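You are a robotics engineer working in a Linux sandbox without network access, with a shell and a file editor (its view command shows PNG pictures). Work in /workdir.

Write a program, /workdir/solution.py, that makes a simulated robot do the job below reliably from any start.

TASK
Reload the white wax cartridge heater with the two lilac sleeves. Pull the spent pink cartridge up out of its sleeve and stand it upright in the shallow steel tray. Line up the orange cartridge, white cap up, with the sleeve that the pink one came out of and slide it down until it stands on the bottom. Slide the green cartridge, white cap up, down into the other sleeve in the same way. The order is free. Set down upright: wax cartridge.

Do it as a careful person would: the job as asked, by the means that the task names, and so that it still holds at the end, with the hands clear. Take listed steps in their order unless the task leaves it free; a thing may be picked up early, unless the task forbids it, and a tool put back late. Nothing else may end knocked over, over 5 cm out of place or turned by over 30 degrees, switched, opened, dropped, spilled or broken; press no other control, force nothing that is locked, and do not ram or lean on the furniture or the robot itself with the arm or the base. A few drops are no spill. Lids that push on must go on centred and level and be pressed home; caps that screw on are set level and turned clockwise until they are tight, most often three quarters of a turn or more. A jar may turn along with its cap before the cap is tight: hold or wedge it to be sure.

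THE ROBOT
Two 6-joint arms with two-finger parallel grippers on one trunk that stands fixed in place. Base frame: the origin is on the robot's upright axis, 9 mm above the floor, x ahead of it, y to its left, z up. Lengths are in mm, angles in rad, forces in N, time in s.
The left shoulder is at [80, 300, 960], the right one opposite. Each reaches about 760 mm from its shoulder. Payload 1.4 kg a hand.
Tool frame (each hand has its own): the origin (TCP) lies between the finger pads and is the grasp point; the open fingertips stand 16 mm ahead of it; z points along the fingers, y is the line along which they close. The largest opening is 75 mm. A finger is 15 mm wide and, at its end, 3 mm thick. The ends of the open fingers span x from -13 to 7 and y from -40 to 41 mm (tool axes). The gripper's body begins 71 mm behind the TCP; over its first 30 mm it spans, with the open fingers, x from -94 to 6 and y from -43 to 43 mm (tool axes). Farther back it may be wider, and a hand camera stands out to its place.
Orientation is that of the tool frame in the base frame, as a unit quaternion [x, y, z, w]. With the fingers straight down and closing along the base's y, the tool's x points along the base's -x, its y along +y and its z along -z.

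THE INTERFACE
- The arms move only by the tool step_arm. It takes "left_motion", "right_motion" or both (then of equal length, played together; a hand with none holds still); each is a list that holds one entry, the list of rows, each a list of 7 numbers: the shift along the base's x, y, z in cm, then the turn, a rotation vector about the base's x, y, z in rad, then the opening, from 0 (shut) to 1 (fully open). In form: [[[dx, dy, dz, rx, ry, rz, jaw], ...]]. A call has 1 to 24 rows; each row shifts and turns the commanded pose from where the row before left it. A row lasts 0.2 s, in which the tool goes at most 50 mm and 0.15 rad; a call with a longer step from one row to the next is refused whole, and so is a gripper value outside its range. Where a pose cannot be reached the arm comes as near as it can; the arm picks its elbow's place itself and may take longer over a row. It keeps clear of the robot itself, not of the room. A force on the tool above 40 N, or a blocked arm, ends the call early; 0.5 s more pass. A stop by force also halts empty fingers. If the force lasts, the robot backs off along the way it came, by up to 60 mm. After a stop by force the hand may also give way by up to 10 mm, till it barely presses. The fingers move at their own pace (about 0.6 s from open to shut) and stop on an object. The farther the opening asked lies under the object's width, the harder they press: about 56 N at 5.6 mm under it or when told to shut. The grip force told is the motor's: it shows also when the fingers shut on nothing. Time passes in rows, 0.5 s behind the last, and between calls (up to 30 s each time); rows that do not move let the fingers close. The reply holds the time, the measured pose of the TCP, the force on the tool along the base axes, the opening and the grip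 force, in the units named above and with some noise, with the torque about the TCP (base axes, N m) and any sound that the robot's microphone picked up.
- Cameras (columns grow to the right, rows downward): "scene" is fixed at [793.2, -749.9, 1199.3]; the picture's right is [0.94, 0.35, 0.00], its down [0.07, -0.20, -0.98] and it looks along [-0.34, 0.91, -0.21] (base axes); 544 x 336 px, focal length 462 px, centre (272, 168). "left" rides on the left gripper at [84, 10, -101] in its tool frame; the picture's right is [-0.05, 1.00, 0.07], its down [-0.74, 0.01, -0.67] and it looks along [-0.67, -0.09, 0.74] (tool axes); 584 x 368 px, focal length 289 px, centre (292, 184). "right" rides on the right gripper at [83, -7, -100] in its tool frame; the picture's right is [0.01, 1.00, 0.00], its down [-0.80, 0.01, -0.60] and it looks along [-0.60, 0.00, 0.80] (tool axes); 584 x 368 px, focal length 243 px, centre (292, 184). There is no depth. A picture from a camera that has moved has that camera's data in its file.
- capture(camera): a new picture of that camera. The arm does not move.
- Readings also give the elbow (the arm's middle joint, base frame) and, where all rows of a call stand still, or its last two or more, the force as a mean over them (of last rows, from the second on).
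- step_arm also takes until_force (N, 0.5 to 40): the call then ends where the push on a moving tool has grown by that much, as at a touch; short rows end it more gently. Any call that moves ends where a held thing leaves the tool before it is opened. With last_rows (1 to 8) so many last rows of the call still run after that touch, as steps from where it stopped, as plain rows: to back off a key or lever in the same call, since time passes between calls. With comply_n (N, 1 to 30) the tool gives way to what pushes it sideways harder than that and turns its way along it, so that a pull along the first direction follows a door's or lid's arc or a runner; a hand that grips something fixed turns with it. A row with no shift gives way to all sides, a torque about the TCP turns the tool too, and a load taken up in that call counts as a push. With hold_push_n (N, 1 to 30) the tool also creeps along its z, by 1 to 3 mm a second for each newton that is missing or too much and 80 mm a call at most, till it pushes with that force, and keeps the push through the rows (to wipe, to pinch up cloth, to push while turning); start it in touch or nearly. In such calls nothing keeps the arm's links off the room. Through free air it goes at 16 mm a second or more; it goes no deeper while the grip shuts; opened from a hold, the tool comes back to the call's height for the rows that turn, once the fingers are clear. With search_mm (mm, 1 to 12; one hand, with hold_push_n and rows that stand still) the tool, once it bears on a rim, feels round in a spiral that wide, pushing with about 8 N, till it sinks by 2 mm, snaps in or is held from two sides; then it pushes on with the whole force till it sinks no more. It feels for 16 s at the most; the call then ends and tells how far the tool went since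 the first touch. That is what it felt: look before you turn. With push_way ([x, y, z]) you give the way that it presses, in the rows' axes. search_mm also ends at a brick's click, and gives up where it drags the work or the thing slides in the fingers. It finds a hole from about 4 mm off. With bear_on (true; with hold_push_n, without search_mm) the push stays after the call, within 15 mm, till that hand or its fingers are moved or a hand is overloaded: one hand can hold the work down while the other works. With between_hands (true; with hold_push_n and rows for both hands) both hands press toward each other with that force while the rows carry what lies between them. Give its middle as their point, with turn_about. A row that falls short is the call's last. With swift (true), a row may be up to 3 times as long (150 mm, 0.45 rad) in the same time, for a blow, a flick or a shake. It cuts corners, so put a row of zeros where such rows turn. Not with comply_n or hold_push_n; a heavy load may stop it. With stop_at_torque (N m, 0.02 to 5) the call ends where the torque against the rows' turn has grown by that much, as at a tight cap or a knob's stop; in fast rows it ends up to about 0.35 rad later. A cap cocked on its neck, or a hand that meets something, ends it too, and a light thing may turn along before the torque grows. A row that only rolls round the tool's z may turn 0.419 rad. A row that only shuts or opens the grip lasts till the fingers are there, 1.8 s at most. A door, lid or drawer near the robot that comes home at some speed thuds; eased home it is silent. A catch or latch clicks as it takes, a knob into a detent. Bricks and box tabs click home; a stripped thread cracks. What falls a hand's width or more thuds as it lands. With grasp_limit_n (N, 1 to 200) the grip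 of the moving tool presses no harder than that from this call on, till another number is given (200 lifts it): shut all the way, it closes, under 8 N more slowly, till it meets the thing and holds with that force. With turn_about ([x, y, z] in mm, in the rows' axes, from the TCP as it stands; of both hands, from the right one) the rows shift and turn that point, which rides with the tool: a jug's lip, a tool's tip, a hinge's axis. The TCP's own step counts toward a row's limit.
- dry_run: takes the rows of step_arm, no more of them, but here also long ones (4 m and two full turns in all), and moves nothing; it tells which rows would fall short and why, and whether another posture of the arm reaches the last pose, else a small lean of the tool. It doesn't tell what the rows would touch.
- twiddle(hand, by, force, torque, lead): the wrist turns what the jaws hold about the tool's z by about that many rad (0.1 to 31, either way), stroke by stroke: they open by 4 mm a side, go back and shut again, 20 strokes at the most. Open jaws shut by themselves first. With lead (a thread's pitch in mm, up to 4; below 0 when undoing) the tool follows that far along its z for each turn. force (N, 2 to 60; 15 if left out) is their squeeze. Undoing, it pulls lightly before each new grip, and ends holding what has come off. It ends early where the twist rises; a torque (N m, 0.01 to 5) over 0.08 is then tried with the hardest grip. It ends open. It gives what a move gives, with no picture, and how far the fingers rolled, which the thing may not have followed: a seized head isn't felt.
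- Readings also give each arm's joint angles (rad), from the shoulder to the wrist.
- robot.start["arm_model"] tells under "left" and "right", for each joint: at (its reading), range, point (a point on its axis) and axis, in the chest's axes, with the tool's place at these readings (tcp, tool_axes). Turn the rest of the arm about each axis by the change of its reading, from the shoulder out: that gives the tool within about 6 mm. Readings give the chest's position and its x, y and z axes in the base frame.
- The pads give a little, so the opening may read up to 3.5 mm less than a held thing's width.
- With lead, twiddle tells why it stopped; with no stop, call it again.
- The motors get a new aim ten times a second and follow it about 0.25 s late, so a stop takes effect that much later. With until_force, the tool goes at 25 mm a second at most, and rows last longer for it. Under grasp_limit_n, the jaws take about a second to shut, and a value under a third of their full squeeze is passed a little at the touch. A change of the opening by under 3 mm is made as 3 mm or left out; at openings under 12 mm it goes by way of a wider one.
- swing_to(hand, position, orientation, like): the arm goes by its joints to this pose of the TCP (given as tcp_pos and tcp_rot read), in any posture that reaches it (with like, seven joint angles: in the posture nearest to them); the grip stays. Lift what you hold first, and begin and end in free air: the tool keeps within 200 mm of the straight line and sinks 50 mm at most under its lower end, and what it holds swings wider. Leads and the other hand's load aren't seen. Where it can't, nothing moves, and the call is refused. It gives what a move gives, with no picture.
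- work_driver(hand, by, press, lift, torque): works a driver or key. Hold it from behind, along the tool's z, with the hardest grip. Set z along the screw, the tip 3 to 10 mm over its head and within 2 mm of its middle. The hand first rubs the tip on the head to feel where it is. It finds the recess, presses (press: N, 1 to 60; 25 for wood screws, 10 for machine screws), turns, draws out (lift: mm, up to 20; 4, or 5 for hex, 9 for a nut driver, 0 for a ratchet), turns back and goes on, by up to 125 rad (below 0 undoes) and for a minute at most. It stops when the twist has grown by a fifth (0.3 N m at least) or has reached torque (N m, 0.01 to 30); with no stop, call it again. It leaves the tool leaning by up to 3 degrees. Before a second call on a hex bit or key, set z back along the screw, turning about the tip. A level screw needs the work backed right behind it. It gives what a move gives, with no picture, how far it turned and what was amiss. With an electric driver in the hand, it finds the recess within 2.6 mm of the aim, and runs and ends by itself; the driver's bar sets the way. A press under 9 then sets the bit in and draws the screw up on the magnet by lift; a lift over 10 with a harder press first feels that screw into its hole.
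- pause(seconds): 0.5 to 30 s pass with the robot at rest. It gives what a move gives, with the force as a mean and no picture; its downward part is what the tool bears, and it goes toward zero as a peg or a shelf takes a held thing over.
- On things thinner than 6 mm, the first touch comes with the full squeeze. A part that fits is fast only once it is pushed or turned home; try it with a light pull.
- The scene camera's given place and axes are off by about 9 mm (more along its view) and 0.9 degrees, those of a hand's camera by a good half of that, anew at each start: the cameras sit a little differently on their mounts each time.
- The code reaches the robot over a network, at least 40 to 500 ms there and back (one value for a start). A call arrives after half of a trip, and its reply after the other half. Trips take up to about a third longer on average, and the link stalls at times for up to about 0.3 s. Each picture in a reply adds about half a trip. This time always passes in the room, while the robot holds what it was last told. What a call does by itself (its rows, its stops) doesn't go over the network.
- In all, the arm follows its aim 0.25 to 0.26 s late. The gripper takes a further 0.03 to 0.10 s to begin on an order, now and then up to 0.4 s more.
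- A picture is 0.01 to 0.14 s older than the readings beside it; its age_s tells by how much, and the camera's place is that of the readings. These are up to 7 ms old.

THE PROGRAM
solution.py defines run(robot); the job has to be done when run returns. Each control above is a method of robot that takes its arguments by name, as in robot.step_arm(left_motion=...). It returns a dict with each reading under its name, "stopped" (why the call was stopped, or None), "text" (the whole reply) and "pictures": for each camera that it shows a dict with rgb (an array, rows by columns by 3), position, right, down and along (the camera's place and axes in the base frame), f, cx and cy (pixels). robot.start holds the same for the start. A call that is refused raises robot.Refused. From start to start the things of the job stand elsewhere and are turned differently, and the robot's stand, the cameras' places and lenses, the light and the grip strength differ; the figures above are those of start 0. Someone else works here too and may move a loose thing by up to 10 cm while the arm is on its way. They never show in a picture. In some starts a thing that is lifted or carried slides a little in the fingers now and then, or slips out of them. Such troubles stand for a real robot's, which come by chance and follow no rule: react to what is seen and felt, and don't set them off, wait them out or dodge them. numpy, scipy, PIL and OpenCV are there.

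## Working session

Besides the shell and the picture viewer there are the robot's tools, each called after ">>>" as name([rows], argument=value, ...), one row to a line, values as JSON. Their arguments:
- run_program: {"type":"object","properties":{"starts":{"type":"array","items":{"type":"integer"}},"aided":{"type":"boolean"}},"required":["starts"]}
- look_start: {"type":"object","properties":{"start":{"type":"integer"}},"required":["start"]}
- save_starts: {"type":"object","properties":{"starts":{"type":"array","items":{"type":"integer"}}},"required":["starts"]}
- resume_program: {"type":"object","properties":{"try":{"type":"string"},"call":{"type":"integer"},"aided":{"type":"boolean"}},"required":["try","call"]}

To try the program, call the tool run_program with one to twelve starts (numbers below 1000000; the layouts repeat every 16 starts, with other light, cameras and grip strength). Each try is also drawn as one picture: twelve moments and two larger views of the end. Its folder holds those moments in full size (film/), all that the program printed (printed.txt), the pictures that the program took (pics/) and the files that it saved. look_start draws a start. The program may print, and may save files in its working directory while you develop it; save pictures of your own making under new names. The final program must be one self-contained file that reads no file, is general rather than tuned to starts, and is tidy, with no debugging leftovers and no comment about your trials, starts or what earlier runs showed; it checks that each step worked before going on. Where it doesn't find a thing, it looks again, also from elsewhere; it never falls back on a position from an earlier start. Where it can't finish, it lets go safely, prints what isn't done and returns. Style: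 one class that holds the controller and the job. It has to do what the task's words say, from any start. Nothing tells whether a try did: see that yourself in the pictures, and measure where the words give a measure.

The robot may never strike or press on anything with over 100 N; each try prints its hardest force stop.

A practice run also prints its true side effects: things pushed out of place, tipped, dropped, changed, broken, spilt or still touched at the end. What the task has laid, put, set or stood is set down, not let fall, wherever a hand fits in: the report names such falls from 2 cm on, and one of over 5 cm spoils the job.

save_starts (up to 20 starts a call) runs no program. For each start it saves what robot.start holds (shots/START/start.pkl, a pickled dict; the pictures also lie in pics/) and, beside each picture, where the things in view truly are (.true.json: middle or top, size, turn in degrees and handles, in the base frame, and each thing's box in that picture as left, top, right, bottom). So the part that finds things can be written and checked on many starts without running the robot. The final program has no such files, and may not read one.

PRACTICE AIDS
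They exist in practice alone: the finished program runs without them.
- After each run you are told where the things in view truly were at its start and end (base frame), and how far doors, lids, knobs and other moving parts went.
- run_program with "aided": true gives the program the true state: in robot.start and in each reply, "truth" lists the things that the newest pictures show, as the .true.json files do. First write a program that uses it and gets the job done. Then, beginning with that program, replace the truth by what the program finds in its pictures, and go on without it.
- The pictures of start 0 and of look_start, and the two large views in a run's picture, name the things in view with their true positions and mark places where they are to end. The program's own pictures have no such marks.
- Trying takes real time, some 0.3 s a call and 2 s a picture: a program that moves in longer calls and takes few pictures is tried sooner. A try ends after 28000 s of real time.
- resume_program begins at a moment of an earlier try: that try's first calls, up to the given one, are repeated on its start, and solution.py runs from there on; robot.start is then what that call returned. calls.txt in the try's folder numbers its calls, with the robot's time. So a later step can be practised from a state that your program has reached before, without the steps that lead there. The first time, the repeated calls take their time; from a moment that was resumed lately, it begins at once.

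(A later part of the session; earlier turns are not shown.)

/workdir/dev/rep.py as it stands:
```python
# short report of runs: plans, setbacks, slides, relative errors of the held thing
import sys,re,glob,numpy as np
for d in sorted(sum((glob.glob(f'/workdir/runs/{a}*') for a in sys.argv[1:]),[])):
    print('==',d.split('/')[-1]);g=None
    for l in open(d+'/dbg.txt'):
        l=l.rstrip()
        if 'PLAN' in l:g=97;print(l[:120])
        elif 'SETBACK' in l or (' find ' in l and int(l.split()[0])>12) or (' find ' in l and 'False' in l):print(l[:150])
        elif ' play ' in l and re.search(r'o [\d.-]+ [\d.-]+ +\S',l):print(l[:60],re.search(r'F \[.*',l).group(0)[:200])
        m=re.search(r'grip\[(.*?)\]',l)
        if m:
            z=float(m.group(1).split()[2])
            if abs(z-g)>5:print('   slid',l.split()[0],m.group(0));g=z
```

>>> run_program(starts=[217,221,222], aided=true)

```text
start 217: the program ran to its end; ended at 385 s after 257 calls; force stops 0; side effects: none; picture: runs/015_start217/film.png
truly, at the start (base frame, mm): rose wax cartridge middle [592.0, -96.0, 976.0], turned -93.0 degrees; kidney tray top [643.0, 53.0, 855.0], turned 10.0 degrees; honey wax cartridge middle [521.0, 294.0, 918.0], turned -7.0 degrees; left cartridge sleeve top [592.0, -96.0, 910.0], turned -93.0 degrees; aloe wax cartridge middle [629.0, -378.0, 918.0], turned 28.0 degrees; wax cartridge heater middle [575.0, -131.0, 918.0], turned -93.0 degrees; wax cartridge heater switch middle [513.0, -78.0, 877.0], turned to -0.0 degrees (shut 0.0, open 50.0); wax cartridge heater cord middle [739.0, -196.0, 864.0]; water jug middle [574.0, -632.0, 914.0], turned 87.0 degrees; teal mask bowl middle [790.0, -252.0, 884.0], turned 7.0 degrees;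 open clay mask pot middle [799.0, -374.0, 872.0], turned -93.0 degrees; kidney tray middle [643.0, 53.0, 862.0], turned 10.0 degrees; wax bead cup middle [793.0, -484.0, 894.0], turned -3.0 degrees
truly, at the end (base frame, mm): rose wax cartridge middle [637.0, 56.0, 922.0], turned -79.0 degrees; kidney tray top [643.0, 53.0, 855.0], turned 10.0 degrees; honey wax cartridge middle [594.0, -96.0, 976.0], turned 87.0 degrees; left cartridge sleeve top [592.0, -96.0, 910.0], turned -93.0 degrees; aloe wax cartridge middle [591.0, -167.0, 976.0], turned 87.0 degrees; right cartridge sleeve top [588.0, -168.0, 910.0], turned -93.0 degrees; wax cartridge heater switch middle [513.0, -78.0, 877.0], turned to -0.0 degrees (shut 0.0, open 50.0); wax cartridge heater middle [575.0, -131.0, 918.0], turned -93.0 degrees; kidney tray middle [643.0, 53.0, 862.0], turned 10.0 degrees
truly, parts that move: wax cartridge heater switch turns from 0 (shut) to 50 (open) degrees: -0 at the start, -0 to -0 on the way, -0 at the end; ultrasonic skin scrubber power button slides from 0 (shut) to 4 (open) mm: -0 at the start, -0 to -0 on the way, -0 at the end; top tool drawer slides from 0 (shut) to 336 (open) mm: 0 at the start, 0 to 0 on the way, 0 at the end; bench scale tare button slides from 0 (shut) to 2 (open) mm: -0 at the start, -0 to -0 on the way, -0 at the end; second tool drawer slides from 0 (shut) to 336 (open) mm: 0 at the start, 0 to 0 on the way, 0 at the end
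The heater is reloaded and the spent cartridge stands in the tray.

start 221: the program ran to its end; ended at 381 s after 275 calls; force stops 0; side effects: none; picture: runs/015_start221/film.png
truly, at the start (base frame, mm): rose wax cartridge middle [554.0, -100.0, 977.0], turned -92.0 degrees; kidney tray top [591.0, 56.0, 855.0], turned -17.0 degrees; honey wax cartridge middle [631.0, 226.0, 919.0], turned 147.0 degrees; left cartridge sleeve top [554.0, -100.0, 910.0], turned -92.0 degrees; aloe wax cartridge middle [465.0, -389.0, 919.0], turned -122.0 degrees; right cartridge sleeve top [552.0, -172.0, 910.0], turned -92.0 degrees; wax cartridge heater switch middle [474.0, -83.0, 878.0], turned to -0.0 degrees (shut 0.0, open 50.0); wax cartridge heater middle [537.0, -135.0, 918.0], turned -92.0 degrees; kidney tray middle [591.0, 56.0, 862.0], turned -17.0 degrees; silicone practice pad middle [781.0, 328.0, 859.0], turned -92.0 degrees; top tool drawer middle [624.0, 42.0, 697.0], slid to 0.0 (shut 0.0, open 336.0); ultrasonic skin scrubber middle [773.0, 148.0, 929.0], turned -92.0 degrees; water jug middle [549.0, -636.0, 915.0], turned 88.0 degrees; wax cartridge heater cord middle [707.0, -186.0, 875.0]; teal mask bowl middle [725.0, -242.0, 885.0], turned 33.0 degrees
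truly, at the end (base frame, mm): rose wax cartridge middle [593.0, 57.0, 923.0], turned -77.0 degrees; kidney tray top [591.0, 56.0, 855.0], turned -17.0 degrees; honey wax cartridge middle [557.0, -98.0, 977.0], turned -92.0 degrees; left cartridge sleeve top [554.0, -100.0, 910.0], turned -92.0 degrees; aloe wax cartridge middle [552.0, -170.0, 977.0], turned -91.0 degrees; right cartridge sleeve top [552.0, -172.0, 910.0], turned -92.0 degrees; wax cartridge heater switch middle [474.0, -83.0, 878.0], turned to -0.0 degrees (shut 0.0, open 50.0); wax cartridge heater middle [537.0, -135.0, 918.0], turned -92.0 degrees; kidney tray middle [591.0, 56.0, 862.0], turned -17.0 degrees; wax cartridge heater cord middle [707.0, -186.0, 875.0]
truly, parts that move: wax cartridge heater switch turns from 0 (shut) to 50 (open) degrees: -0 at the start, -0 to -0 on the way, -0 at the end; top tool drawer slides from 0 (shut) to 336 (open) mm: 0 at the start, 0 to 0 on the way, 0 at the end; ultrasonic skin scrubber power button slides from 0 (shut) to 4 (open) mm: -0 at the start, -0 to -0 on the way, -0 at the end; wax tin heater dial turns from 0 (shut) to 180 (open) degrees: 0 at the start, 0 to 0 on the way, 0 at the end
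Setback: not where it was: orange.
The heater is reloaded and the spent cartridge stands in the tray.

start 222: the program ran to its end; ended at 256 s after 190 calls; force stops 0; side effects: none; picture: runs/015_start222/film.png
truly, at the start (base frame, mm): rose wax cartridge middle [593.0, -75.0, 985.0], turned -92.0 degrees; kidney tray top [635.0, 56.0, 863.0], turned -15.0 degrees; honey wax cartridge middle [731.0, 214.0, 927.0], turned -105.0 degrees; left cartridge sleeve top [593.0, -75.0, 918.0], turned -92.0 degrees; aloe wax cartridge middle [591.0, -269.0, 927.0], turned 98.0 degrees; right cartridge sleeve top [590.0, -147.0, 918.0], turned -92.0 degrees; wax cartridge heater middle [576.0, -110.0, 926.0], turned -92.0 degrees; kidney tray middle [635.0, 56.0, 870.0], turned -15.0 degrees; wax cartridge heater cord middle [745.0, -168.0, 879.0]; teal mask bowl middle [784.0, -227.0, 893.0], turned -40.0 degrees; top tool drawer middle [665.0, 66.0, 705.0], slid to 0.0 (shut 0.0, open 336.0); silicone practice pad middle [825.0, 350.0, 867.0], turned -92.0 degrees; ultrasonic skin scrubber middle [815.0, 170.0, 937.0], turned -92.0 degrees
truly, at the end (base frame, mm): rose wax cartridge middle [631.0, 59.0, 931.0], turned -86.0 degrees; kidney tray top [635.0, 56.0, 863.0], turned -15.0 degrees; honey wax cartridge middle [594.0, -78.0, 985.0], turned -92.0 degrees; left cartridge sleeve top [593.0, -75.0, 918.0], turned -92.0 degrees; aloe wax cartridge middle [591.0, -146.0, 985.0], turned 87.0 degrees; right cartridge sleeve top [590.0, -147.0, 918.0], turned -92.0 degrees; wax cartridge heater switch middle [513.0, -58.0, 885.0], turned to -0.0 degrees (shut 0.0, open 50.0); wax cartridge heater middle [576.0, -110.0, 926.0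], turned -92.0 degrees; kidney tray middle [635.0, 56.0, 870.0], turned -15.0 degrees
truly, parts that move: top tool drawer slides from 0 (shut) to 336 (open) mm: 0 at the start, 0 to 0 on the way, 0 at the end; wax cartridge heater switch turns from 0 (shut) to 50 (open) degrees: -0 at the start, -0 to -0 on the way, -0 at the end; ultrasonic skin scrubber power button slides from 0 (shut) to 4 (open) mm: -0 at the start, -0 to -0 on the way, -0 at the end
The heater is reloaded and the spent cartridge stands in the tray.
```

```bash
cd /workdir/dev && python rep.py 015 | grep -A11 topple | cut -c1-120
```

```text
144 t=210 PLAN topple
152 t=227 find orange () {} False  2.2s
152 t=227 find orange () {'lying': True} 5.8 [570.3 192.8 11.0] 6.6s
152 t=227 PLAN orange left w 50.0 pitch 25 from [476 170 21] 16 to None [530 242 97] 60 cost 5.29 4.0s
201 t=307 PLAN orange right w 50.0 pitch 14 from [536 252 97] 60 to heater [603 -65 155] 0 cost 1.47 2.2s
== 015_start221
 12 t=27 PLAN pink right w 50.0 pitch 25 from [557 -88 154] 0 to tray [590 68 100] 15 cost 0.55 2.1s
   slid 54 grip[3.8 0.0 102.1]
 67 t=90 PLAN green right w 50.0 pitch 40 from [475 -380 97] -29 to heater [556 -159 155] -0 cost 0.41 2.1s
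119 t=149 PLAN orange left w 23.0 pitch 40 from [623 242 97] -32 to None [510 200 97] -45 cost 3.81 2.0s
   slid 135 grip[-0.2 -1.1 90.2]
149 t=184 PLAN topple
157 t=199 find orange () {} False  2.3s
157 t=199 find orange () {'lying': True} 2.4 [521.3 199.8 12.0] 7.0s
157 t=199 PLAN orange left w 50.0 pitch 38 from [427 176 21] 14 to None [504 194 97] 45 cost 4.83 4.1s
162 t=219 find orange () {} False  2.1s
162 t=219 find orange () {'lying': True} 3.1 [583.9 238.2 10.0] 7.2s
162 t=219 SETBACK in pick not where it was: orange
169 t=238 find orange () {} False  2.7s
169 t=238 find orange () {'lying': True} 5.2 [602.8 245.3 11.3] 8.1s
169 t=238 PLAN orange left w 50.0 pitch 38 from [508 223 21] 12 to None [504 194 97] 45 cost 4.93 4.9s
215 t=312 PLAN orange right w 50.0 pitch 25 from [513 202 97] 45 to heater [555 -85 155] -0 cost 1.31 2.3s
== 015_start222
```

```bash
cd /workdir/dev && echo Dev > fault.txt && cat build.sh && wc -l p*.py && cat p1_geometry.py p2_vision.py
```

```text
#!/bin/bash
# build.sh [dev]  -> dev/full.py ; solution.py is either the plain file or the logging wrapper
cd /workdir
cat dev/p1_geometry.py dev/p2_vision.py dev/p3_estimate.py dev/p4_motion.py dev/p5_job.py > dev/full.py
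if [ "$1" = final ]; then cp dev/full.py solution.py; else
cat > solution.py <<F
import sys
sys.path.insert(0,'/workdir/dev')
from wrap import run
F
fi
  333 p1_geometry.py
  261 p2_vision.py
  342 p3_estimate.py
  127 p4_motion.py
  326 p5_job.py
 1389 total
"""Reload the two-sleeve wax cartridge heater.

The arms' readings are some degrees off, so the work is steered by sight. One Kalman filter holds
the errors of arms and cameras and the poses of the things. Each picture feeds it with the
directions of the room's straight lines and with the things' outlines, fitted to its edges.
A cartridge that no single grasp can take to its goal is stood on a bare spot and taken anew.

Poses are 4 x 4 matrices, lengths mm, angles rad. The world frame lies on the robot's upright axis
at the height of the counter top, with its axes along the room's walls.
"""
import itertools
from types import SimpleNamespace as Record

import cv2
import numpy as np
from numpy.linalg import inv, norm
from scipy.spatial.distance import cdist
from scipy.spatial.transform import Rotation

DEG = np.pi / 180
X, Y, Z = np.eye(3)
HANDS = ("left", "right")
OTHER = {"left": "right", "right": "left"}
SIDE = {"left": 1, "right": -1}

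# The arm. Its joints are: swing, shoulder, elbow, wrist pitch, wrist yaw, roll.
ARM_ROOT = np.array([60.0, 300.0, 960.0])
SHOULDER_OFFSET, UPPER_ARM, FOREARM, WRIST_LINK, ELBOW_KINK = 20.0, 264.0, 252.25, 74.0, 0.2402
WRIST_IN_TOOL = np.array([-44.0, 0.0, -166.3])
JOINT_LOW = np.array([-1.6, -1.2, ELBOW_KINK + 0.3, -1.52, -1.42, -2.04])
JOINT_HIGH = np.array([1.6, 2.0, 2.8, 1.52, 1.42, 2.04])
JOINT_SPARE = np.array([0.05, 0.05, 0.3, 0.05, 0.05, 0.05])  # room beyond these limits that no plan counts on
JOINT_MIDDLE = np.array([0.0, 0.3, 1.5, 0.4, 0.0, 0.0])
JOINT_DRAG = np.array([0.17, 0.42, 0.42, 0.38, 0.22, 0.22]) * DEG  # lag behind the aim by friction
TRUNK = np.array([[-150.0, -380.0, 0.0], [130.0, 380.0, 920.0]])
MOST_ROWS = 24
FULL_OPENING = 75.0
FINGER_OUTLINE = np.array([[-39.3, 0, -33], [-6.5, 0, 14.5], [6.6, 2.5, 12.4], [9.3, 5.6, -16.5], [11.7, 14.9, -44.9]])
FINGER_HULL = np.array([[7, 0, 16], [7, 3, 14], [-7, 0, 16], [9, 6, -16], [12, 16, -45],
                        [12, 24, -66], [-88, 0, -70], [-50, 30, -66]], float)
FINGER_BOXES = np.array([[[-13, 0.5, 2], [7, 4, 16]], [[-24, 0.5, -14], [9, 6, 2]],
                         [[-38, 0.5, -34], [10, 12, -14]], [[-70, 0.5, -68], [12, 22, -34]]])
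# Balls (x, y, z, radius) that cover a finger (y from its pad) and the gripper's body.
FINGER_BALLS = np.array([[0, 0, 9, 8], [-3, -1, -8, 10], [-7, -1, -28, 16], [-10, 2, -52, 22],
                         [-42, 2, -50, 22], [-74, 0, -68, 21]], float)
GRIPPER_BALLS = np.array([[x, y, -85, 29] for x in (-20, -68) for y in (-22, 22)]
                         + [[-44, 0, -125, 36], [-44, 0, -166, 42]], float)

# The things. Each has its origin under its middle; the heater's lies between the sleeves.
CARTRIDGES = ("pink", "green", "orange")
HOST = {"pink": "tray", "green": "heater", "orange": "heater"}
THICK, WIDE, TALL = 23.0, 50.0, 133.5
SLEEVE_Y, SLEEVE_FLOOR, SLEEVE_RIM = 36.0, 58.0, 132.0
TRAY_FLOOR, TRAY_INSIDE = 3.0, np.array([83.0, 43.0])
CARTRIDGE_BALLS = np.array([[0, y, z, 14] for y in (-15, 0, 15) for z in (11, 38, 65, 92, 120)], float)
GRASP_HEIGHT = 97.0
GRIP_FORCE = 40.0
STANDOFF = 75.0
MOST_TRANSFERS, MOST_SETBACKS_IN_A_ROW = 30, 10

# Poses of the left hand (x, y, z, heading and pitch in degrees); the right hand's are mirrored.
RISEN, ASIDE = (300, 300, 200, 0, 78), (300, 380, 290, 0, 55)
LOOKOUTS = ((345, 210, 275, -5, 55), (420, 150, 250, -8, 55), (410, 330, 260, 8, 55),
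            (440, 280, 270, -35, 55), (400, 130, 260, 10, 45))

# The part of the counter that is searched and mapped, and the height allowed for unknown things.
AREA_LOW, AREA_HIGH, CELL = np.array([360.0, -700.0]), np.array([900.0, 700.0]), 5.0
CLUTTER_HEIGHT = 165.0


class Setback(Exception):
    """A step did not work as planned."""


# ---------------------------------------------------------------- poses

def unit(v):
    return v / (norm(v, axis=-1, keepdims=True) + 1e-12)


def dot(a, b):
    return (a * b).sum(-1)


def ramp(value, low, high):
    return np.clip((value - low) / (high - low), 0, 1)


def frame(x, y, z, origin):
    """Pose(s) from three axes and an origin."""
    top = np.stack(np.broadcast_arrays(x, y, z, origin), -1)
    return np.concatenate([top, np.broadcast_to([0, 0, 0, 1.0], top.shape[:-2] + (1, 4))], -2)


def pose(at=(0, 0, 0), turn=(0, 0, 0)):
    """Pose(s) from a position and a rotation vector."""
    turn = np.array(turn, float)
    axes = Rotation.from_rotvec(turn.reshape(-1, 3)).as_matrix().reshape(turn.shape + (3,))
    return frame(axes[..., 0], axes[..., 1], axes[..., 2], np.asarray(at, float))


def nudged(poses, step):
    """Pose(s) shifted by step[:3] and turned in place by step[3:6]."""
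    out = pose(turn=step[..., 3:6]) @ poses
    out[..., :3, 3] = poses[..., :3, 3] + step[..., :3]
    return out


def gap(start, end):
    """The step that nudges start to end."""
    turn = end[..., :3, :3] @ np.swapaxes(start[..., :3, :3], -1, -2)
    vector = Rotation.from_matrix(turn.reshape(-1, 3, 3)).as_rotvec().reshape(turn.shape[:-1])
    return np.concatenate([end[..., :3, 3] - start[..., :3, 3], vector], -1)


def near(place, goal, slack):
    """Whether a pose is at its goal, within slack times what the joints can hit."""
    miss = gap(place, goal) / slack
    return norm(miss[:2]) < 1.2 and abs(miss[2]) < 3.5 and norm(miss[3:]) < 0.9 * DEG


def raised(poses, height):
    return pose(height * Z) @ poses


def carry(poses, points):
    """Points (n x 3) given in the pose's frame, in the frame of its parent."""
    return points @ np.swapaxes(poses[..., :3, :3], -1, -2) + poses[..., None, :3, 3]


def carry_balls(poses, balls):
    points = carry(poses, balls[..., :3])
    return np.concatenate([points, np.broadcast_to(balls[..., 3:], points[..., :1].shape)], -1)


def pointing(at, heading, pitch):
    """Tool pose with level jaws whose fingers point toward heading and down by pitch."""
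    return (pose(at, np.multiply.outer(heading, Z))
            @ pose(turn=np.multiply.outer(np.add(pitch, np.pi / 2), Y)))


def lookout(hand, x, y, z, heading, pitch):
    return pointing((x, SIDE[hand] * y, z), SIDE[hand] * heading * DEG, pitch * DEG)


def tilt(poses):
    return np.arccos(np.clip(poses[..., 2, 2], -1, 1))


def box_distance(points, low, high):
    """Distance of points from a box, below zero inside it."""
    beyond = np.maximum(low - points, points - high)
    return norm(np.maximum(beyond, 0), axis=-1) + np.minimum(beyond.max(-1), 0)


def box_hides(points, eye, low, high):
    """Whether a box lies between each point and the eye."""
    ray = eye - points + 1e-9
    first, second = (low - points) / ray, (high - points) / ray
    enter, leave = np.minimum(first, second).max(-1), np.maximum(first, second).min(-1)
    return (enter < leave) & (leave > 0) & (enter < 1)


# ---------------------------------------------------------------- the arm

def forward(hand, joints):
    """The tool's pose in the base frame, and the places of shoulder, elbow, wrist and its motor."""
    swing, shoulder, elbow, pitch, yaw, roll = np.moveaxis(joints[..., None], -2, 0)
    out = np.cos(swing) * X + np.sin(swing) * Y
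    across = np.cross(Z, out)
    upper, fore, link = (np.sin(lean) * out + np.cos(lean) * Z for lean in
                         (shoulder, shoulder + elbow - ELBOW_KINK, shoulder + elbow + pitch))
    at_shoulder = ARM_ROOT * [1, SIDE[hand], 1] + SHOULDER_OFFSET * out
    at_elbow = at_shoulder + UPPER_ARM * upper
    at_wrist = at_elbow + FOREARM * fore
    centre = at_wrist + WRIST_LINK * link
    under = np.cross(across, link)
    z = np.cos(yaw) * link + np.sin(yaw) * across
    x = np.cos(roll) * under + np.sin(roll) * np.cross(z, under)
    tool = frame(x, np.cross(z, x), z, centre - WRIST_IN_TOOL[0] * x - WRIST_IN_TOOL[2] * z)
    return tool, (at_shoulder, at_elbow, at_wrist, centre - 52 * under)


def backward(hand, tool):
    """Joint angles for tool pose(s) in the base frame; the elbow is straight where out of reach."""
    x, z = tool[..., :3, 0], tool[..., :3, 2]
    centre = carry(tool, WRIST_IN_TOOL[None])[..., 0, :] - ARM_ROOT * [1, SIDE[hand], 1]
    out = unit(centre * [1, 1, 0])
    across = np.cross(Z, out)
    link = unit(z - dot(z, across)[..., None] * across)
    span = centre - SHOULDER_OFFSET * out - WRIST_LINK * link
    cosine = (dot(span, span) - UPPER_ARM ** 2 - FOREARM ** 2) / (2 * UPPER_ARM * FOREARM)
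    bend = np.arccos(np.clip(cosine, -1, 1))
    shoulder = (np.arctan2(dot(span, out), span[..., 2])
                - np.arctan2(FOREARM * np.sin(bend), UPPER_ARM + FOREARM * np.cos(bend)))
    under = np.cross(across, link)
    return np.stack([np.arctan2(out[..., 1], out[..., 0]), shoulder, bend + ELBOW_KINK,
                     np.arctan2(dot(link, out), link[..., 2]) % (2 * np.pi) - shoulder - bend - ELBOW_KINK,
                     np.arcsin(np.clip(dot(z, across), -1, 1)),
                     np.arctan2(dot(np.cross(under, x), z), dot(under, x))], -1)


def joint_room(joints):
    """How far the joints are from the nearest of their limits, below zero beyond them."""
    return np.minimum(joints - JOINT_LOW, JOINT_HIGH - joints).min(-1)


def along(stops, shares):
    """Joint angles at the given shares of the way through a list of stops."""
    stops = np.asarray(stops)
    way = np.r_[0, np.cumsum(norm(np.diff(stops, axis=0) * [2, 2, 2, 1, 1, 1], axis=1) + 1e-9)]
    return np.stack([np.interp(shares * way[-1], way, joint) for joint in stops.T], -1)


def eased(rows):
    """Shares of a way, row by row, that start and end gently."""
    return (1 - np.cos(np.linspace(0, np.pi, rows + 1)[1:])) / 2


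def possible_grasps(lying):
    """Poses of the tool in a cartridge's frame, across its width or across its thickness."""
    grasps = [pointing(GRASP_HEIGHT * Z, heading * DEG, pitch * DEG)
              for heading in (0, 90) for pitch in (6, 10, 14, 19, 25, 32, 40, 50)]
    if lying:  # either way round, and so shallow that the fingertips stay off the counter
        grasps += [pointing((x, 0, GRASP_HEIGHT), heading * DEG, pitch * DEG) @ pose(turn=roll * Z)
                   for x, heading in ((-9, 0), (0, 90)) for pitch in (-38, -25, -10, 6, 14, 25, 38)
                   for roll in (0, np.pi)]
    return np.array(grasps)


def slip(grasp, seen):
    """The step in the tool's frame from a grasp to the one seen, as far as flat pads allow it."""
    return gap(np.eye(4), inv(grasp) @ seen) * [1, 0, 1, 0, 1, 0]


def grip_width(grasps):
    return np.where(abs(grasps[..., 1, 1]) > 0.7, WIDE, THICK)


def open_width(grasps):
    return np.where(abs(grasps[..., 1, 1]) > 0.7, WIDE + 16, THICK + 30)


# ---------------------------------------------------------------- shapes

def box_edges(low, high, rounding, crease, tinted, without=()):
    """The edges of a rounded box; without names the level ones to omit (-1 lower, 1 upper)."""
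    middle, half = np.add(high, low) / 2, np.subtract(high, low) / 2
    radius, axes = np.broadcast_to(rounding, 3), np.eye(3)
    for k, i, j in ((0, 1, 2), (1, 0, 2), (2, 0, 1)):
        reach = (half[k] - max(radius[i], radius[j], 1)) * axes[k]
        for si, sj in itertools.product((-1, 1), repeat=2):
            if reach[k] > 1 and not (j == 2 and sj in without):
                first, second = si * axes[i], sj * axes[j]
                core = middle + (half - radius[k]) * (first + second)
                yield core - reach, core + reach, first, second, radius[k], crease, tinted


def ring_edges(middle, half_x, half_y, corner, weight, tinted, on_walls=False):
    """A level rectangle drawn on a top face (colour inside) or round the walls (colour below)."""
    half = np.array([half_x, half_y, 0])
    for out in (X, Y, -X, -Y):
        way = np.cross(out, Z) if on_walls else np.cross(Z, out)
        core, reach, face = middle + out * half, way * (half - corner), out if on_walls else Z
        yield core - reach, core + reach, face, face, 0, weight, tinted


def roller_edges(height, radius, half_length):
    """The upper half of a roller whose axis runs along y."""
    axle, reach = height * Z, half_length * Y
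    yield from ((axle - reach, axle + reach, Z, side * X, radius, 0, False) for side in (-1, 1))
    spokes = [np.cos(angle) * X + np.sin(angle) * Z for angle in np.linspace(-0.3, np.pi + 0.3, 7)]
    for end, (first, second) in itertools.product((-reach, reach), zip(spokes, spokes[1:])):
        yield axle + end + radius * first, axle + end + radius * second, unit(end), unit(first + second), 0, 0, False


def wall_spots(middle, half_x, half_y, on_x_walls, on_y_walls):
    """Spots (place, normal) on the walls of a box, from their (sideways, height) coordinates."""
    for sign in (-1, 1):
        yield from ((middle + np.array([sign * half_x, s, z]), sign * X) for s, z in on_x_walls)
        yield from ((middle + np.array([s, sign * half_y, z]), sign * Y) for s, z in on_y_walls)


def shape(edges, spots=(), boxes=(), plain_spots=(), roughness=0.3):
    """A thing's model: edges, spots with and without its colour, and boxes (low, high, rounding)."""
    fields = ("start", "end", "first", "second", "radius", "crease", "tinted")
    spots, plain_spots = list(spots), list(plain_spots)
    both = np.array(spots + plain_spots, float).reshape(-1, 2, 3)
    return Record(**{name: np.array(column, float) for name, column in zip(fields, zip(*edges))},
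                  spots=both[:, 0], normals=both[:, 1], plain=np.arange(len(both)) >= len(spots), roughness=roughness,
                  boxes=[(np.array(low, float), np.array(high, float), r) for low, high, r in boxes])


def cartridge_shape():
    edges = [*box_edges((-11.2, -24.8, 0.4), (11.2, 24.8, 112), 5, 0, True, (1,)),
             *ring_edges(112 * Z, 11.4, 24.9, 3, 1, True, on_walls=True),
             *box_edges((-11.4, -24.9, 112), (11.4, 24.9, 124), 1, 0.6, False, (-1,)),
             *roller_edges(TALL - 5.4, 5.4, 20)]
    spots = wall_spots(0, THICK / 2, WIDE / 2, list(itertools.product((-14, 0, 14), (9, 16, 97, 104))),
                       [(0, z) for z in range(12, 105, 13)])
    cap = wall_spots(0, THICK / 2, WIDE / 2, list(itertools.product((-14, 0, 14), (116, 120))),
                     list(itertools.product((-4, 4), (116, 120))))
    return shape(edges, spots, [((-THICK / 2, -WIDE / 2, 0), (THICK / 2, WIDE / 2, 112), 6),
                                ((-THICK / 2, -WIDE / 2, 112), (THICK / 2, WIDE / 2, 124), 1.5),
                                ((-5.5, -20, 120), (5.5, 20, TALL), 6)], cap)


def heater_shape():
< truncated lines 327-350 >
... mirror, 0), 0) for mirror in mirrors for box in FINGER_BOXES]
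    return shape(edges, boxes=boxes, roughness=0.15)


# ---------------------------------------------------------------- pictures

def camera_pose(picture):
    left, _, right = np.linalg.svd(np.stack([picture[k] for k in ("right", "down", "along")], 1))
    return frame(*(left @ right).T, np.asarray(picture["position"], float))


def new_view(camera, picture):
    """A picture made ready for measuring: logarithms make it independent of the exposure."""
    rgb = np.ascontiguousarray(picture["rgb"], np.uint8)
    log = np.log(rgb.astype(np.float32) + 12)
    mix = np.array([[0.3, 1.2, 0.4], [0.5, -1.2, 0.4], [0.2, 0, -0.8]], np.float32)
    return Record(camera=camera, rgb=rgb, size=np.array(rgb.shape[1::-1]), told_focal=picture["f"],
                  centre=np.array([picture["cx"], picture["cy"]]) - 0.5, tints={}, ridges=None,
                  signal=cv2.GaussianBlur(log @ mix, (0, 0), 0.6), matches={},
                  chroma=cv2.GaussianBlur(log[..., :2] - log[..., 1:], (0, 0), 0.8))


def unmasked(view):
    """A copy of a view in which the robot hides nothing."""
    return Record(**{**vars(view), "robot_depth": np.full(view.rgb.shape[:2], 1e4, np.float32)})


def colour_maps(view, wood):
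    """How well each pixel fits each colour of the job; the counter's wood tells of the colour cast."""
    chroma, white = view.chroma, 0.5 * wood + 0.01
    red, yellow = np.moveaxis((chroma - white).astype(np.float32), -1, 0)
    redder, yellower = np.moveaxis((chroma - wood).astype(np.float32), -1, 0)
    woody = (chroma - white) @ (wood - white) / max(dot(wood - white, wood - white), 0.04)
    lost = 0.12 * ramp(view.rgb[..., 0].astype(np.float32), 248, 254)  # red that overexposure cuts off
    return {"orange": (ramp(redder + 0.6 * yellower, 0.05, 0.16) * ramp(redder + 2 * lost, 0, 0.08)
                       * ramp(yellower, -0.14, -0.04)),
            "green": ramp(yellow - red, 0.25, 0.4) * ramp(-red, 0.08, 0.2) * ramp(yellow, 0, 0.1),
            "pink": ramp(red + lost - 0.6 * yellow, 0.16, 0.26) * ramp(red + lost, 0.1, 0.18) * ramp(yellow, 0.2, 0.1),
            "pale": ramp(woody, 0.75, 0.5) * ramp(abs(red + lost), 0.24, 0.16) * ramp(yellow, 0.26, 0.18),
            "wood": ramp(np.hypot(redder + 0.02, 0.8 * yellower + 0.02), 0.16, 0.1) * ramp(woody, 0.45, 0.65)}


def project(view, points):
    """Pixels of points given in the camera's frame."""
    return points[..., :2] / np.maximum(points[..., 2:], 1) * view.focal + view.centre


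def read(image, pixels, *channel):
    column = np.clip(np.rint(pixels[..., 0]), 0, image.shape[1] - 1).astype(int)
    row = np.clip(np.rint(pixels[..., 1]), 0, image.shape[0] - 1).astype(int)
    return image[(row, column, *channel)]


def on_map(grid, points):
    """What a map of the counter holds under the points."""
    return read(grid, (points[..., :2] - AREA_LOW) / CELL)


def in_sight(view, points):
    """Whether points in the camera's frame lie in the picture and not behind the robot."""
    pixels = project(view, points)
    return ((pixels > 3).all(-1) & (pixels < view.size - 4).all(-1) & (points[..., 2] > 25)
            & (points[..., 2] < read(view.robot_depth, pixels)))


def unhidden(view, points, solids):
    """Like in_sight, and behind none of the solids (pose in the camera's frame, shape) either."""
    free = in_sight(view, points)
    for place, model in solids:
        back = inv(place)
        local = carry(back, points)
        for low, high, rounding in model.boxes:
            inset = 0.3 * rounding + 0.2
            free &= ~box_hides(local, back[:3, 3], low + inset, high - inset)
    return free


def room_lines(view):
    """Straight lines off the robot: the normals of their planes through the lens, and lengths."""
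    grey = cv2.cvtColor(view.rgb, cv2.COLOR_RGB2GRAY)
    found = cv2.createLineSegmentDetector().detect(
        cv2.convertScaleAbs(grey, alpha=140 / max(np.percentile(grey, 70), 1)))[0]
    ends = np.zeros((0, 2, 2)) if found is None else found.reshape(-1, 2, 2).astype(float)
    length = norm(ends[:, 1] - ends[:, 0], axis=1)
    keep = (length > 14) & (read(cv2.erode(view.robot_depth, np.ones((15, 15))), ends.mean(1)) > 5000)
    rays = np.concatenate([(ends - view.centre) / view.focal, np.ones((len(ends), 2, 1))], 2)[keep]
    return unit(np.cross(rays[:, 0], rays[:, 1])), length[keep]


def square_up(normals, length, axes, slack):
    """Turn a camera's axes till the lines run along the room: axes, information, support."""
    for width in np.geomspace(max(slack, 0.8 * DEG), 0.45 * DEG, 10):
        turned = normals @ axes.T
        way = np.eye(3)[abs(turned).argmin(1)]
        miss, slope = dot(turned, way), np.cross(turned, way)
        weight = length * np.exp(-0.5 * miss ** 2 / (width ** 2 + (0.3 / length) ** 2))
        information = slope.T @ (slope * weight[:, None]) + np.eye(3)
        axes = Rotation.from_rotvec(-inv(information) @ slope.T @ (weight * miss)).as_matrix() @ axes
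    return axes, information / 0.045 ** 2, weight.sum()


def edge_weights(model, eye):
    """Which edges are on the silhouette seen from eye(s), and how well each edge should show."""
    toward = eye[..., None, :] - (model.start + model.end) / 2
    first, second = (dot(toward, face) > model.radius for face in (model.first, model.second))
    return first ^ second, (first ^ second) + model.crease * (first & second)


def spread(counts):
    """For so many evenly spaced samples on each edge: their edge and their share of its length."""
    edge = np.repeat(np.arange(len(counts)), counts)
    return edge, ((np.arange(len(edge)) - (np.cumsum(counts) - counts)[edge] + 0.5) / counts[edge])[:, None]


def outline(view, model, place, solids):
    """Visible samples of a model's edges, with their outward normals in the picture."""
    eye = inv(place)[:3, 3]
    silhouette, weight = edge_weights(model, eye)
    way, bisector = unit(model.end - model.start), unit(model.first + model.second)
    grazing = unit(np.cross(way, eye - model.start))
    grazing *= np.sign(dot(grazing, bisector))[:, None]
    bulge = np.where(silhouette[:, None], grazing, bisector) * model.radius[:, None]
    outward = np.where(silhouette[:, None], grazing, np.cross(way, bisector))
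    length = view.focal * norm(np.cross(unit(eye - model.start), unit(eye - model.end)), axis=1)
    edge, share = spread(np.clip(np.rint(length / 7), 0, 14).astype(int) * (weight > 0))
    points = carry(place, (model.start + bulge)[edge] + share * (model.end - model.start)[edge])
    free = unhidden(view, points, [*solids, (place, model)])
    points, edge = points[free], edge[free]
    pixels = project(view, points)
    normal = unit(project(view, points + way[edge] @ place[:3, :3].T) - pixels)[:, ::-1] * [-1, 1]
    normal[dot(normal, project(view, points + outward[edge] @ place[:3, :3].T) - pixels) < 0] *= -1
    return Record(points=points, pixels=pixels, normal=normal, weight=weight[edge], edge=edge,
                  tinted=model.tinted[edge])


def colour_step(inside, outside):
    """How far an edge with these shares of a thing's colour on its sides can be the thing's rim."""
    return 0.15 + 0.85 * inside * (1 - 0.5 * outside)


def edges_near(view, samples, tint, reach):
    """The five strongest edges along each sample's normal: their offsets and strengths."""
    steps = np.arange(-reach - 1, reach + 1.1, 0.5)
    line = samples.pixels[:, None] + samples.normal[:, None] * steps[:, None]
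    sideways = (samples.normal[:, ::-1] * [-1, 1])[:, None]
    profile = np.mean([cv2.remap(view.signal, (line + k * sideways).astype(np.float32), None, cv2.INTER_LINEAR,
                                 borderMode=cv2.BORDER_REPLICATE) for k in range(-3, 4)], 0)
    slope = norm(profile[:, 2:] - profile[:, :-2], axis=2)
    before, here, after = slope[:, :-2], slope[:, 1:-1], slope[:, 2:]
    strength = ((here > before) & (here >= after)) * here ** 2 / (here ** 2 + 0.025 ** 2)
    strength *= here / (cv2.dilate(here, np.ones((1, 11))) + 1e-9)
    if tint is not None:
        step = 2.2 * samples.normal[:, None]
        fits = colour_step(read(tint, line[:, 2:-2] - step), read(tint, line[:, 2:-2] + step))
        strength *= np.where(samples.tinted[:, None], fits, 0.7)
    offset = steps[2:-2] + 0.25 * np.clip((before - after) / np.minimum(before - 2 * here + after, -1e-9), -1, 1)
    best = np.argsort(-strength, 1)[:, :5]
    return np.take_along_axis(offset, best, 1), np.take_along_axis(strength, best, 1)


def fit_outline(view, model, tint, place, prior, solids, rng):
    """Fit a model, expected at place in the camera's frame, to the picture's edges.

    The unknowns are a nudge of that place and the focal length's relative error; prior is their
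    covariance. Returns None if too little of the thing is in view.
    """
    step, scatter, stiffness = np.zeros(7), prior, inv(prior)
    lens = Record(**vars(view))
    for tries, widths in ((160, (3, 2, 1.4, 1)), (60, (2, 1.4, 1)), (1, (1, 0.8, 0.7)), (1, (0.7, 0.7))):
        here, lens.focal = nudged(place, step), view.focal * (1 + step[6])
        samples = outline(lens, model, here, solids)
        if samples.weight.sum() < 9:
            return None
        points, normal, depth = samples.points, samples.normal, samples.points[:, 2:]
        shift = np.c_[normal, -dot(normal, points[:, :2] / depth)] * lens.focal / depth
        slope = np.c_[shift, np.cross(points - here[:3, 3], shift), dot(samples.pixels - view.centre, normal)]
        reach = np.clip(3 * np.sqrt(dot(slope @ scatter, slope).max()) + 3, 4, 50) if tries > 1 else 4
        offset, strength = edges_near(lens, samples, tint, int(reach))
        # The samples of one edge share most of their error, so together they count as about two.
        shared = 0.35 ** 2 + (model.roughness * lens.focal / depth[:, 0]) ** 2
        trust = samples.weight / (0.1 + shared * np.bincount(samples.edge)[samples.edge] / 2)
        moves = rng.standard_normal((tries, 7)) @ np.linalg.cholesky(scatter).T
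        moves *= np.linspace(0, 1.6, tries)[:, None] ** 0.5
        for width in (*widths, None):
            votes = strength * np.exp(-0.5 * ((offset - (moves @ slope.T)[..., None]) / (width or widths[-1])) ** 2)
            support = votes.sum(2)
            if width:
                weighted = slope.T * (trust * support / (support + 0.1))[:, None]
                information = weighted @ slope
                pull = weighted @ (dot(votes, offset) / (support + 1e-12))[..., None]
                moves = np.linalg.solve(information + stiffness, pull - (stiffness @ step)[:, None])[..., 0]
        surprise = dot((step + moves) @ stiffness, step + moves)
        best = np.argmax(np.log1p(support / 0.1) @ samples.weight - 1.5 * surprise)
        step, scatter = step + moves[best], scatter / 3
    spots = carry(here, model.spots)
    shown = (dot(model.normals @ here[:3, :3].T, unit(spots)) < -0.25) & unhidden(lens, spots, [*solids, (here, model)])
    colour = np.mean([read(view.tints["pale"] if plain else tint, pixel)
                      for plain, pixel in zip(model.plain[shown], project(lens, spots[shown]))] or [0.5])
    match = np.average(support[best] / (support[best] + 0.1), weights=samples.weight)
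    return Record(step=step, covariance=inv(information[best] + stiffness), match=match, colour=colour,
                  count=samples.weight.sum(), surprise=surprise[best])


def ridge_maps(view):
    """For eight directions, how much of an edge with that normal lies near each pixel."""
    if view.ridges is None:
        smooth = cv2.GaussianBlur(view.signal, (0, 0), 0.7)
        dx, dy = (cv2.Sobel(smooth, cv2.CV_32F, *order, scale=1 / 8) for order in ((1, 0), (0, 1)))
        power = [((dx * float(np.cos(a)) + dy * float(np.sin(a))) ** 2).sum(2) for a in np.arange(8) * np.pi / 8]
        view.ridges = np.stack([cv2.GaussianBlur(power[k] / (power[k] + 5 * power[k - 4] + 0.025 ** 2), (0, 0), 1)
                                for k in range(8)], 2)
    return view.ridges


def colour_scores(view, model, tint, places):
    """For many places in the camera's frame, the share of the model's spots that have its colour."""
    spots = carry(places, model.spots)
    facing = (dot(model.normals @ np.swapaxes(places[:, :3, :3], 1, 2), spots) < 0) & ~model.plain
    shown = facing & in_sight(view, spots)
    return dot(read(tint, project(view, spots)), shown) / np.maximum(shown.sum(1), 0.6 * facing.sum(1) + 1e-9)


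def outline_scores(view, model, tint, places):
    """For many places in the camera's frame, roughly how well the model's outline shows there."""
    run = model.end - model.start
    edge, share = spread(np.ceil(norm(run, axis=1) / 16).astype(int))
    bisector = unit(model.first + model.second)
    local = (model.start + bisector * model.radius[:, None])[edge] + share * run[edge]
    outward = np.where(model.radius[:, None] > 0, bisector, np.cross(unit(run), bisector))
    points = carry(places, local)
    pixels = project(view, points)
    way = project(view, carry(places, local + unit(run)[edge])) - pixels
    normal = unit(way)[..., ::-1] * [-1, 1]
    normal *= np.sign(dot(normal, project(view, carry(places, local + outward[edge])) - pixels))[..., None]
    direction = np.rint(np.arctan2(normal[..., 1], normal[..., 0]) * 8 / np.pi).astype(int) % 8
    fits = colour_step(read(tint, pixels - 2.5 * normal), read(tint, pixels + 3 * normal))
    value = read(ridge_maps(view), pixels, direction) * np.where(model.tinted[edge], fits, 0.7)
    weight = edge_weights(model, inv(places)[:, :3, 3])[1][:, edge] * norm(way, axis=-1)
    return dot(np.where(in_sight(view, points), value, 0.15), weight) / (weight.sum(1) + 1e-9)


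def likely_poses(view, model, tint, poses, rng, count=4):
    """Of many poses on the counter, the few distinct ones that fit the picture best, refined."""
    back = inv(view.pose)
    colour = np.concatenate([colour_scores(view, model, tint, back @ part)
                             for part in np.array_split(poses, len(poses) // 8000 + 1)])
    order = np.argsort(-colour)[:3000]
    poses = poses[order[colour[order] > 0.3]]
    if not len(poses):
        return []
    for jitter in (4, 2, 1, 0):
        score = (outline_scores(view, model, tint, back @ poses)
                 * (0.3 + colour_scores(view, model, tint, back @ poses)))
        poses = poses[np.argsort(-score)]
        best = []
        while len(poses) and len(best) < (3 * count if jitter else count):
            best.append(poses[0])
            alike = abs(np.einsum("nij,ij->nj", poses[:, :3, :3], poses[0, :3, :3])).min(1) > np.cos(20 * DEG)
            poses = poses[~alike | (norm(poses[:, :3, 3] - poses[0, :3, 3], axis=1) > 20)]
        steps = rng.standard_normal((len(best), 50, 6)) * jitter * np.array([1, 1, 0, 0, 0, 1.5 * DEG])
        steps[:, 0] = 0
        poses = nudged(np.array(best)[:, None], steps).reshape(-1, 4, 4)
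    return best
```

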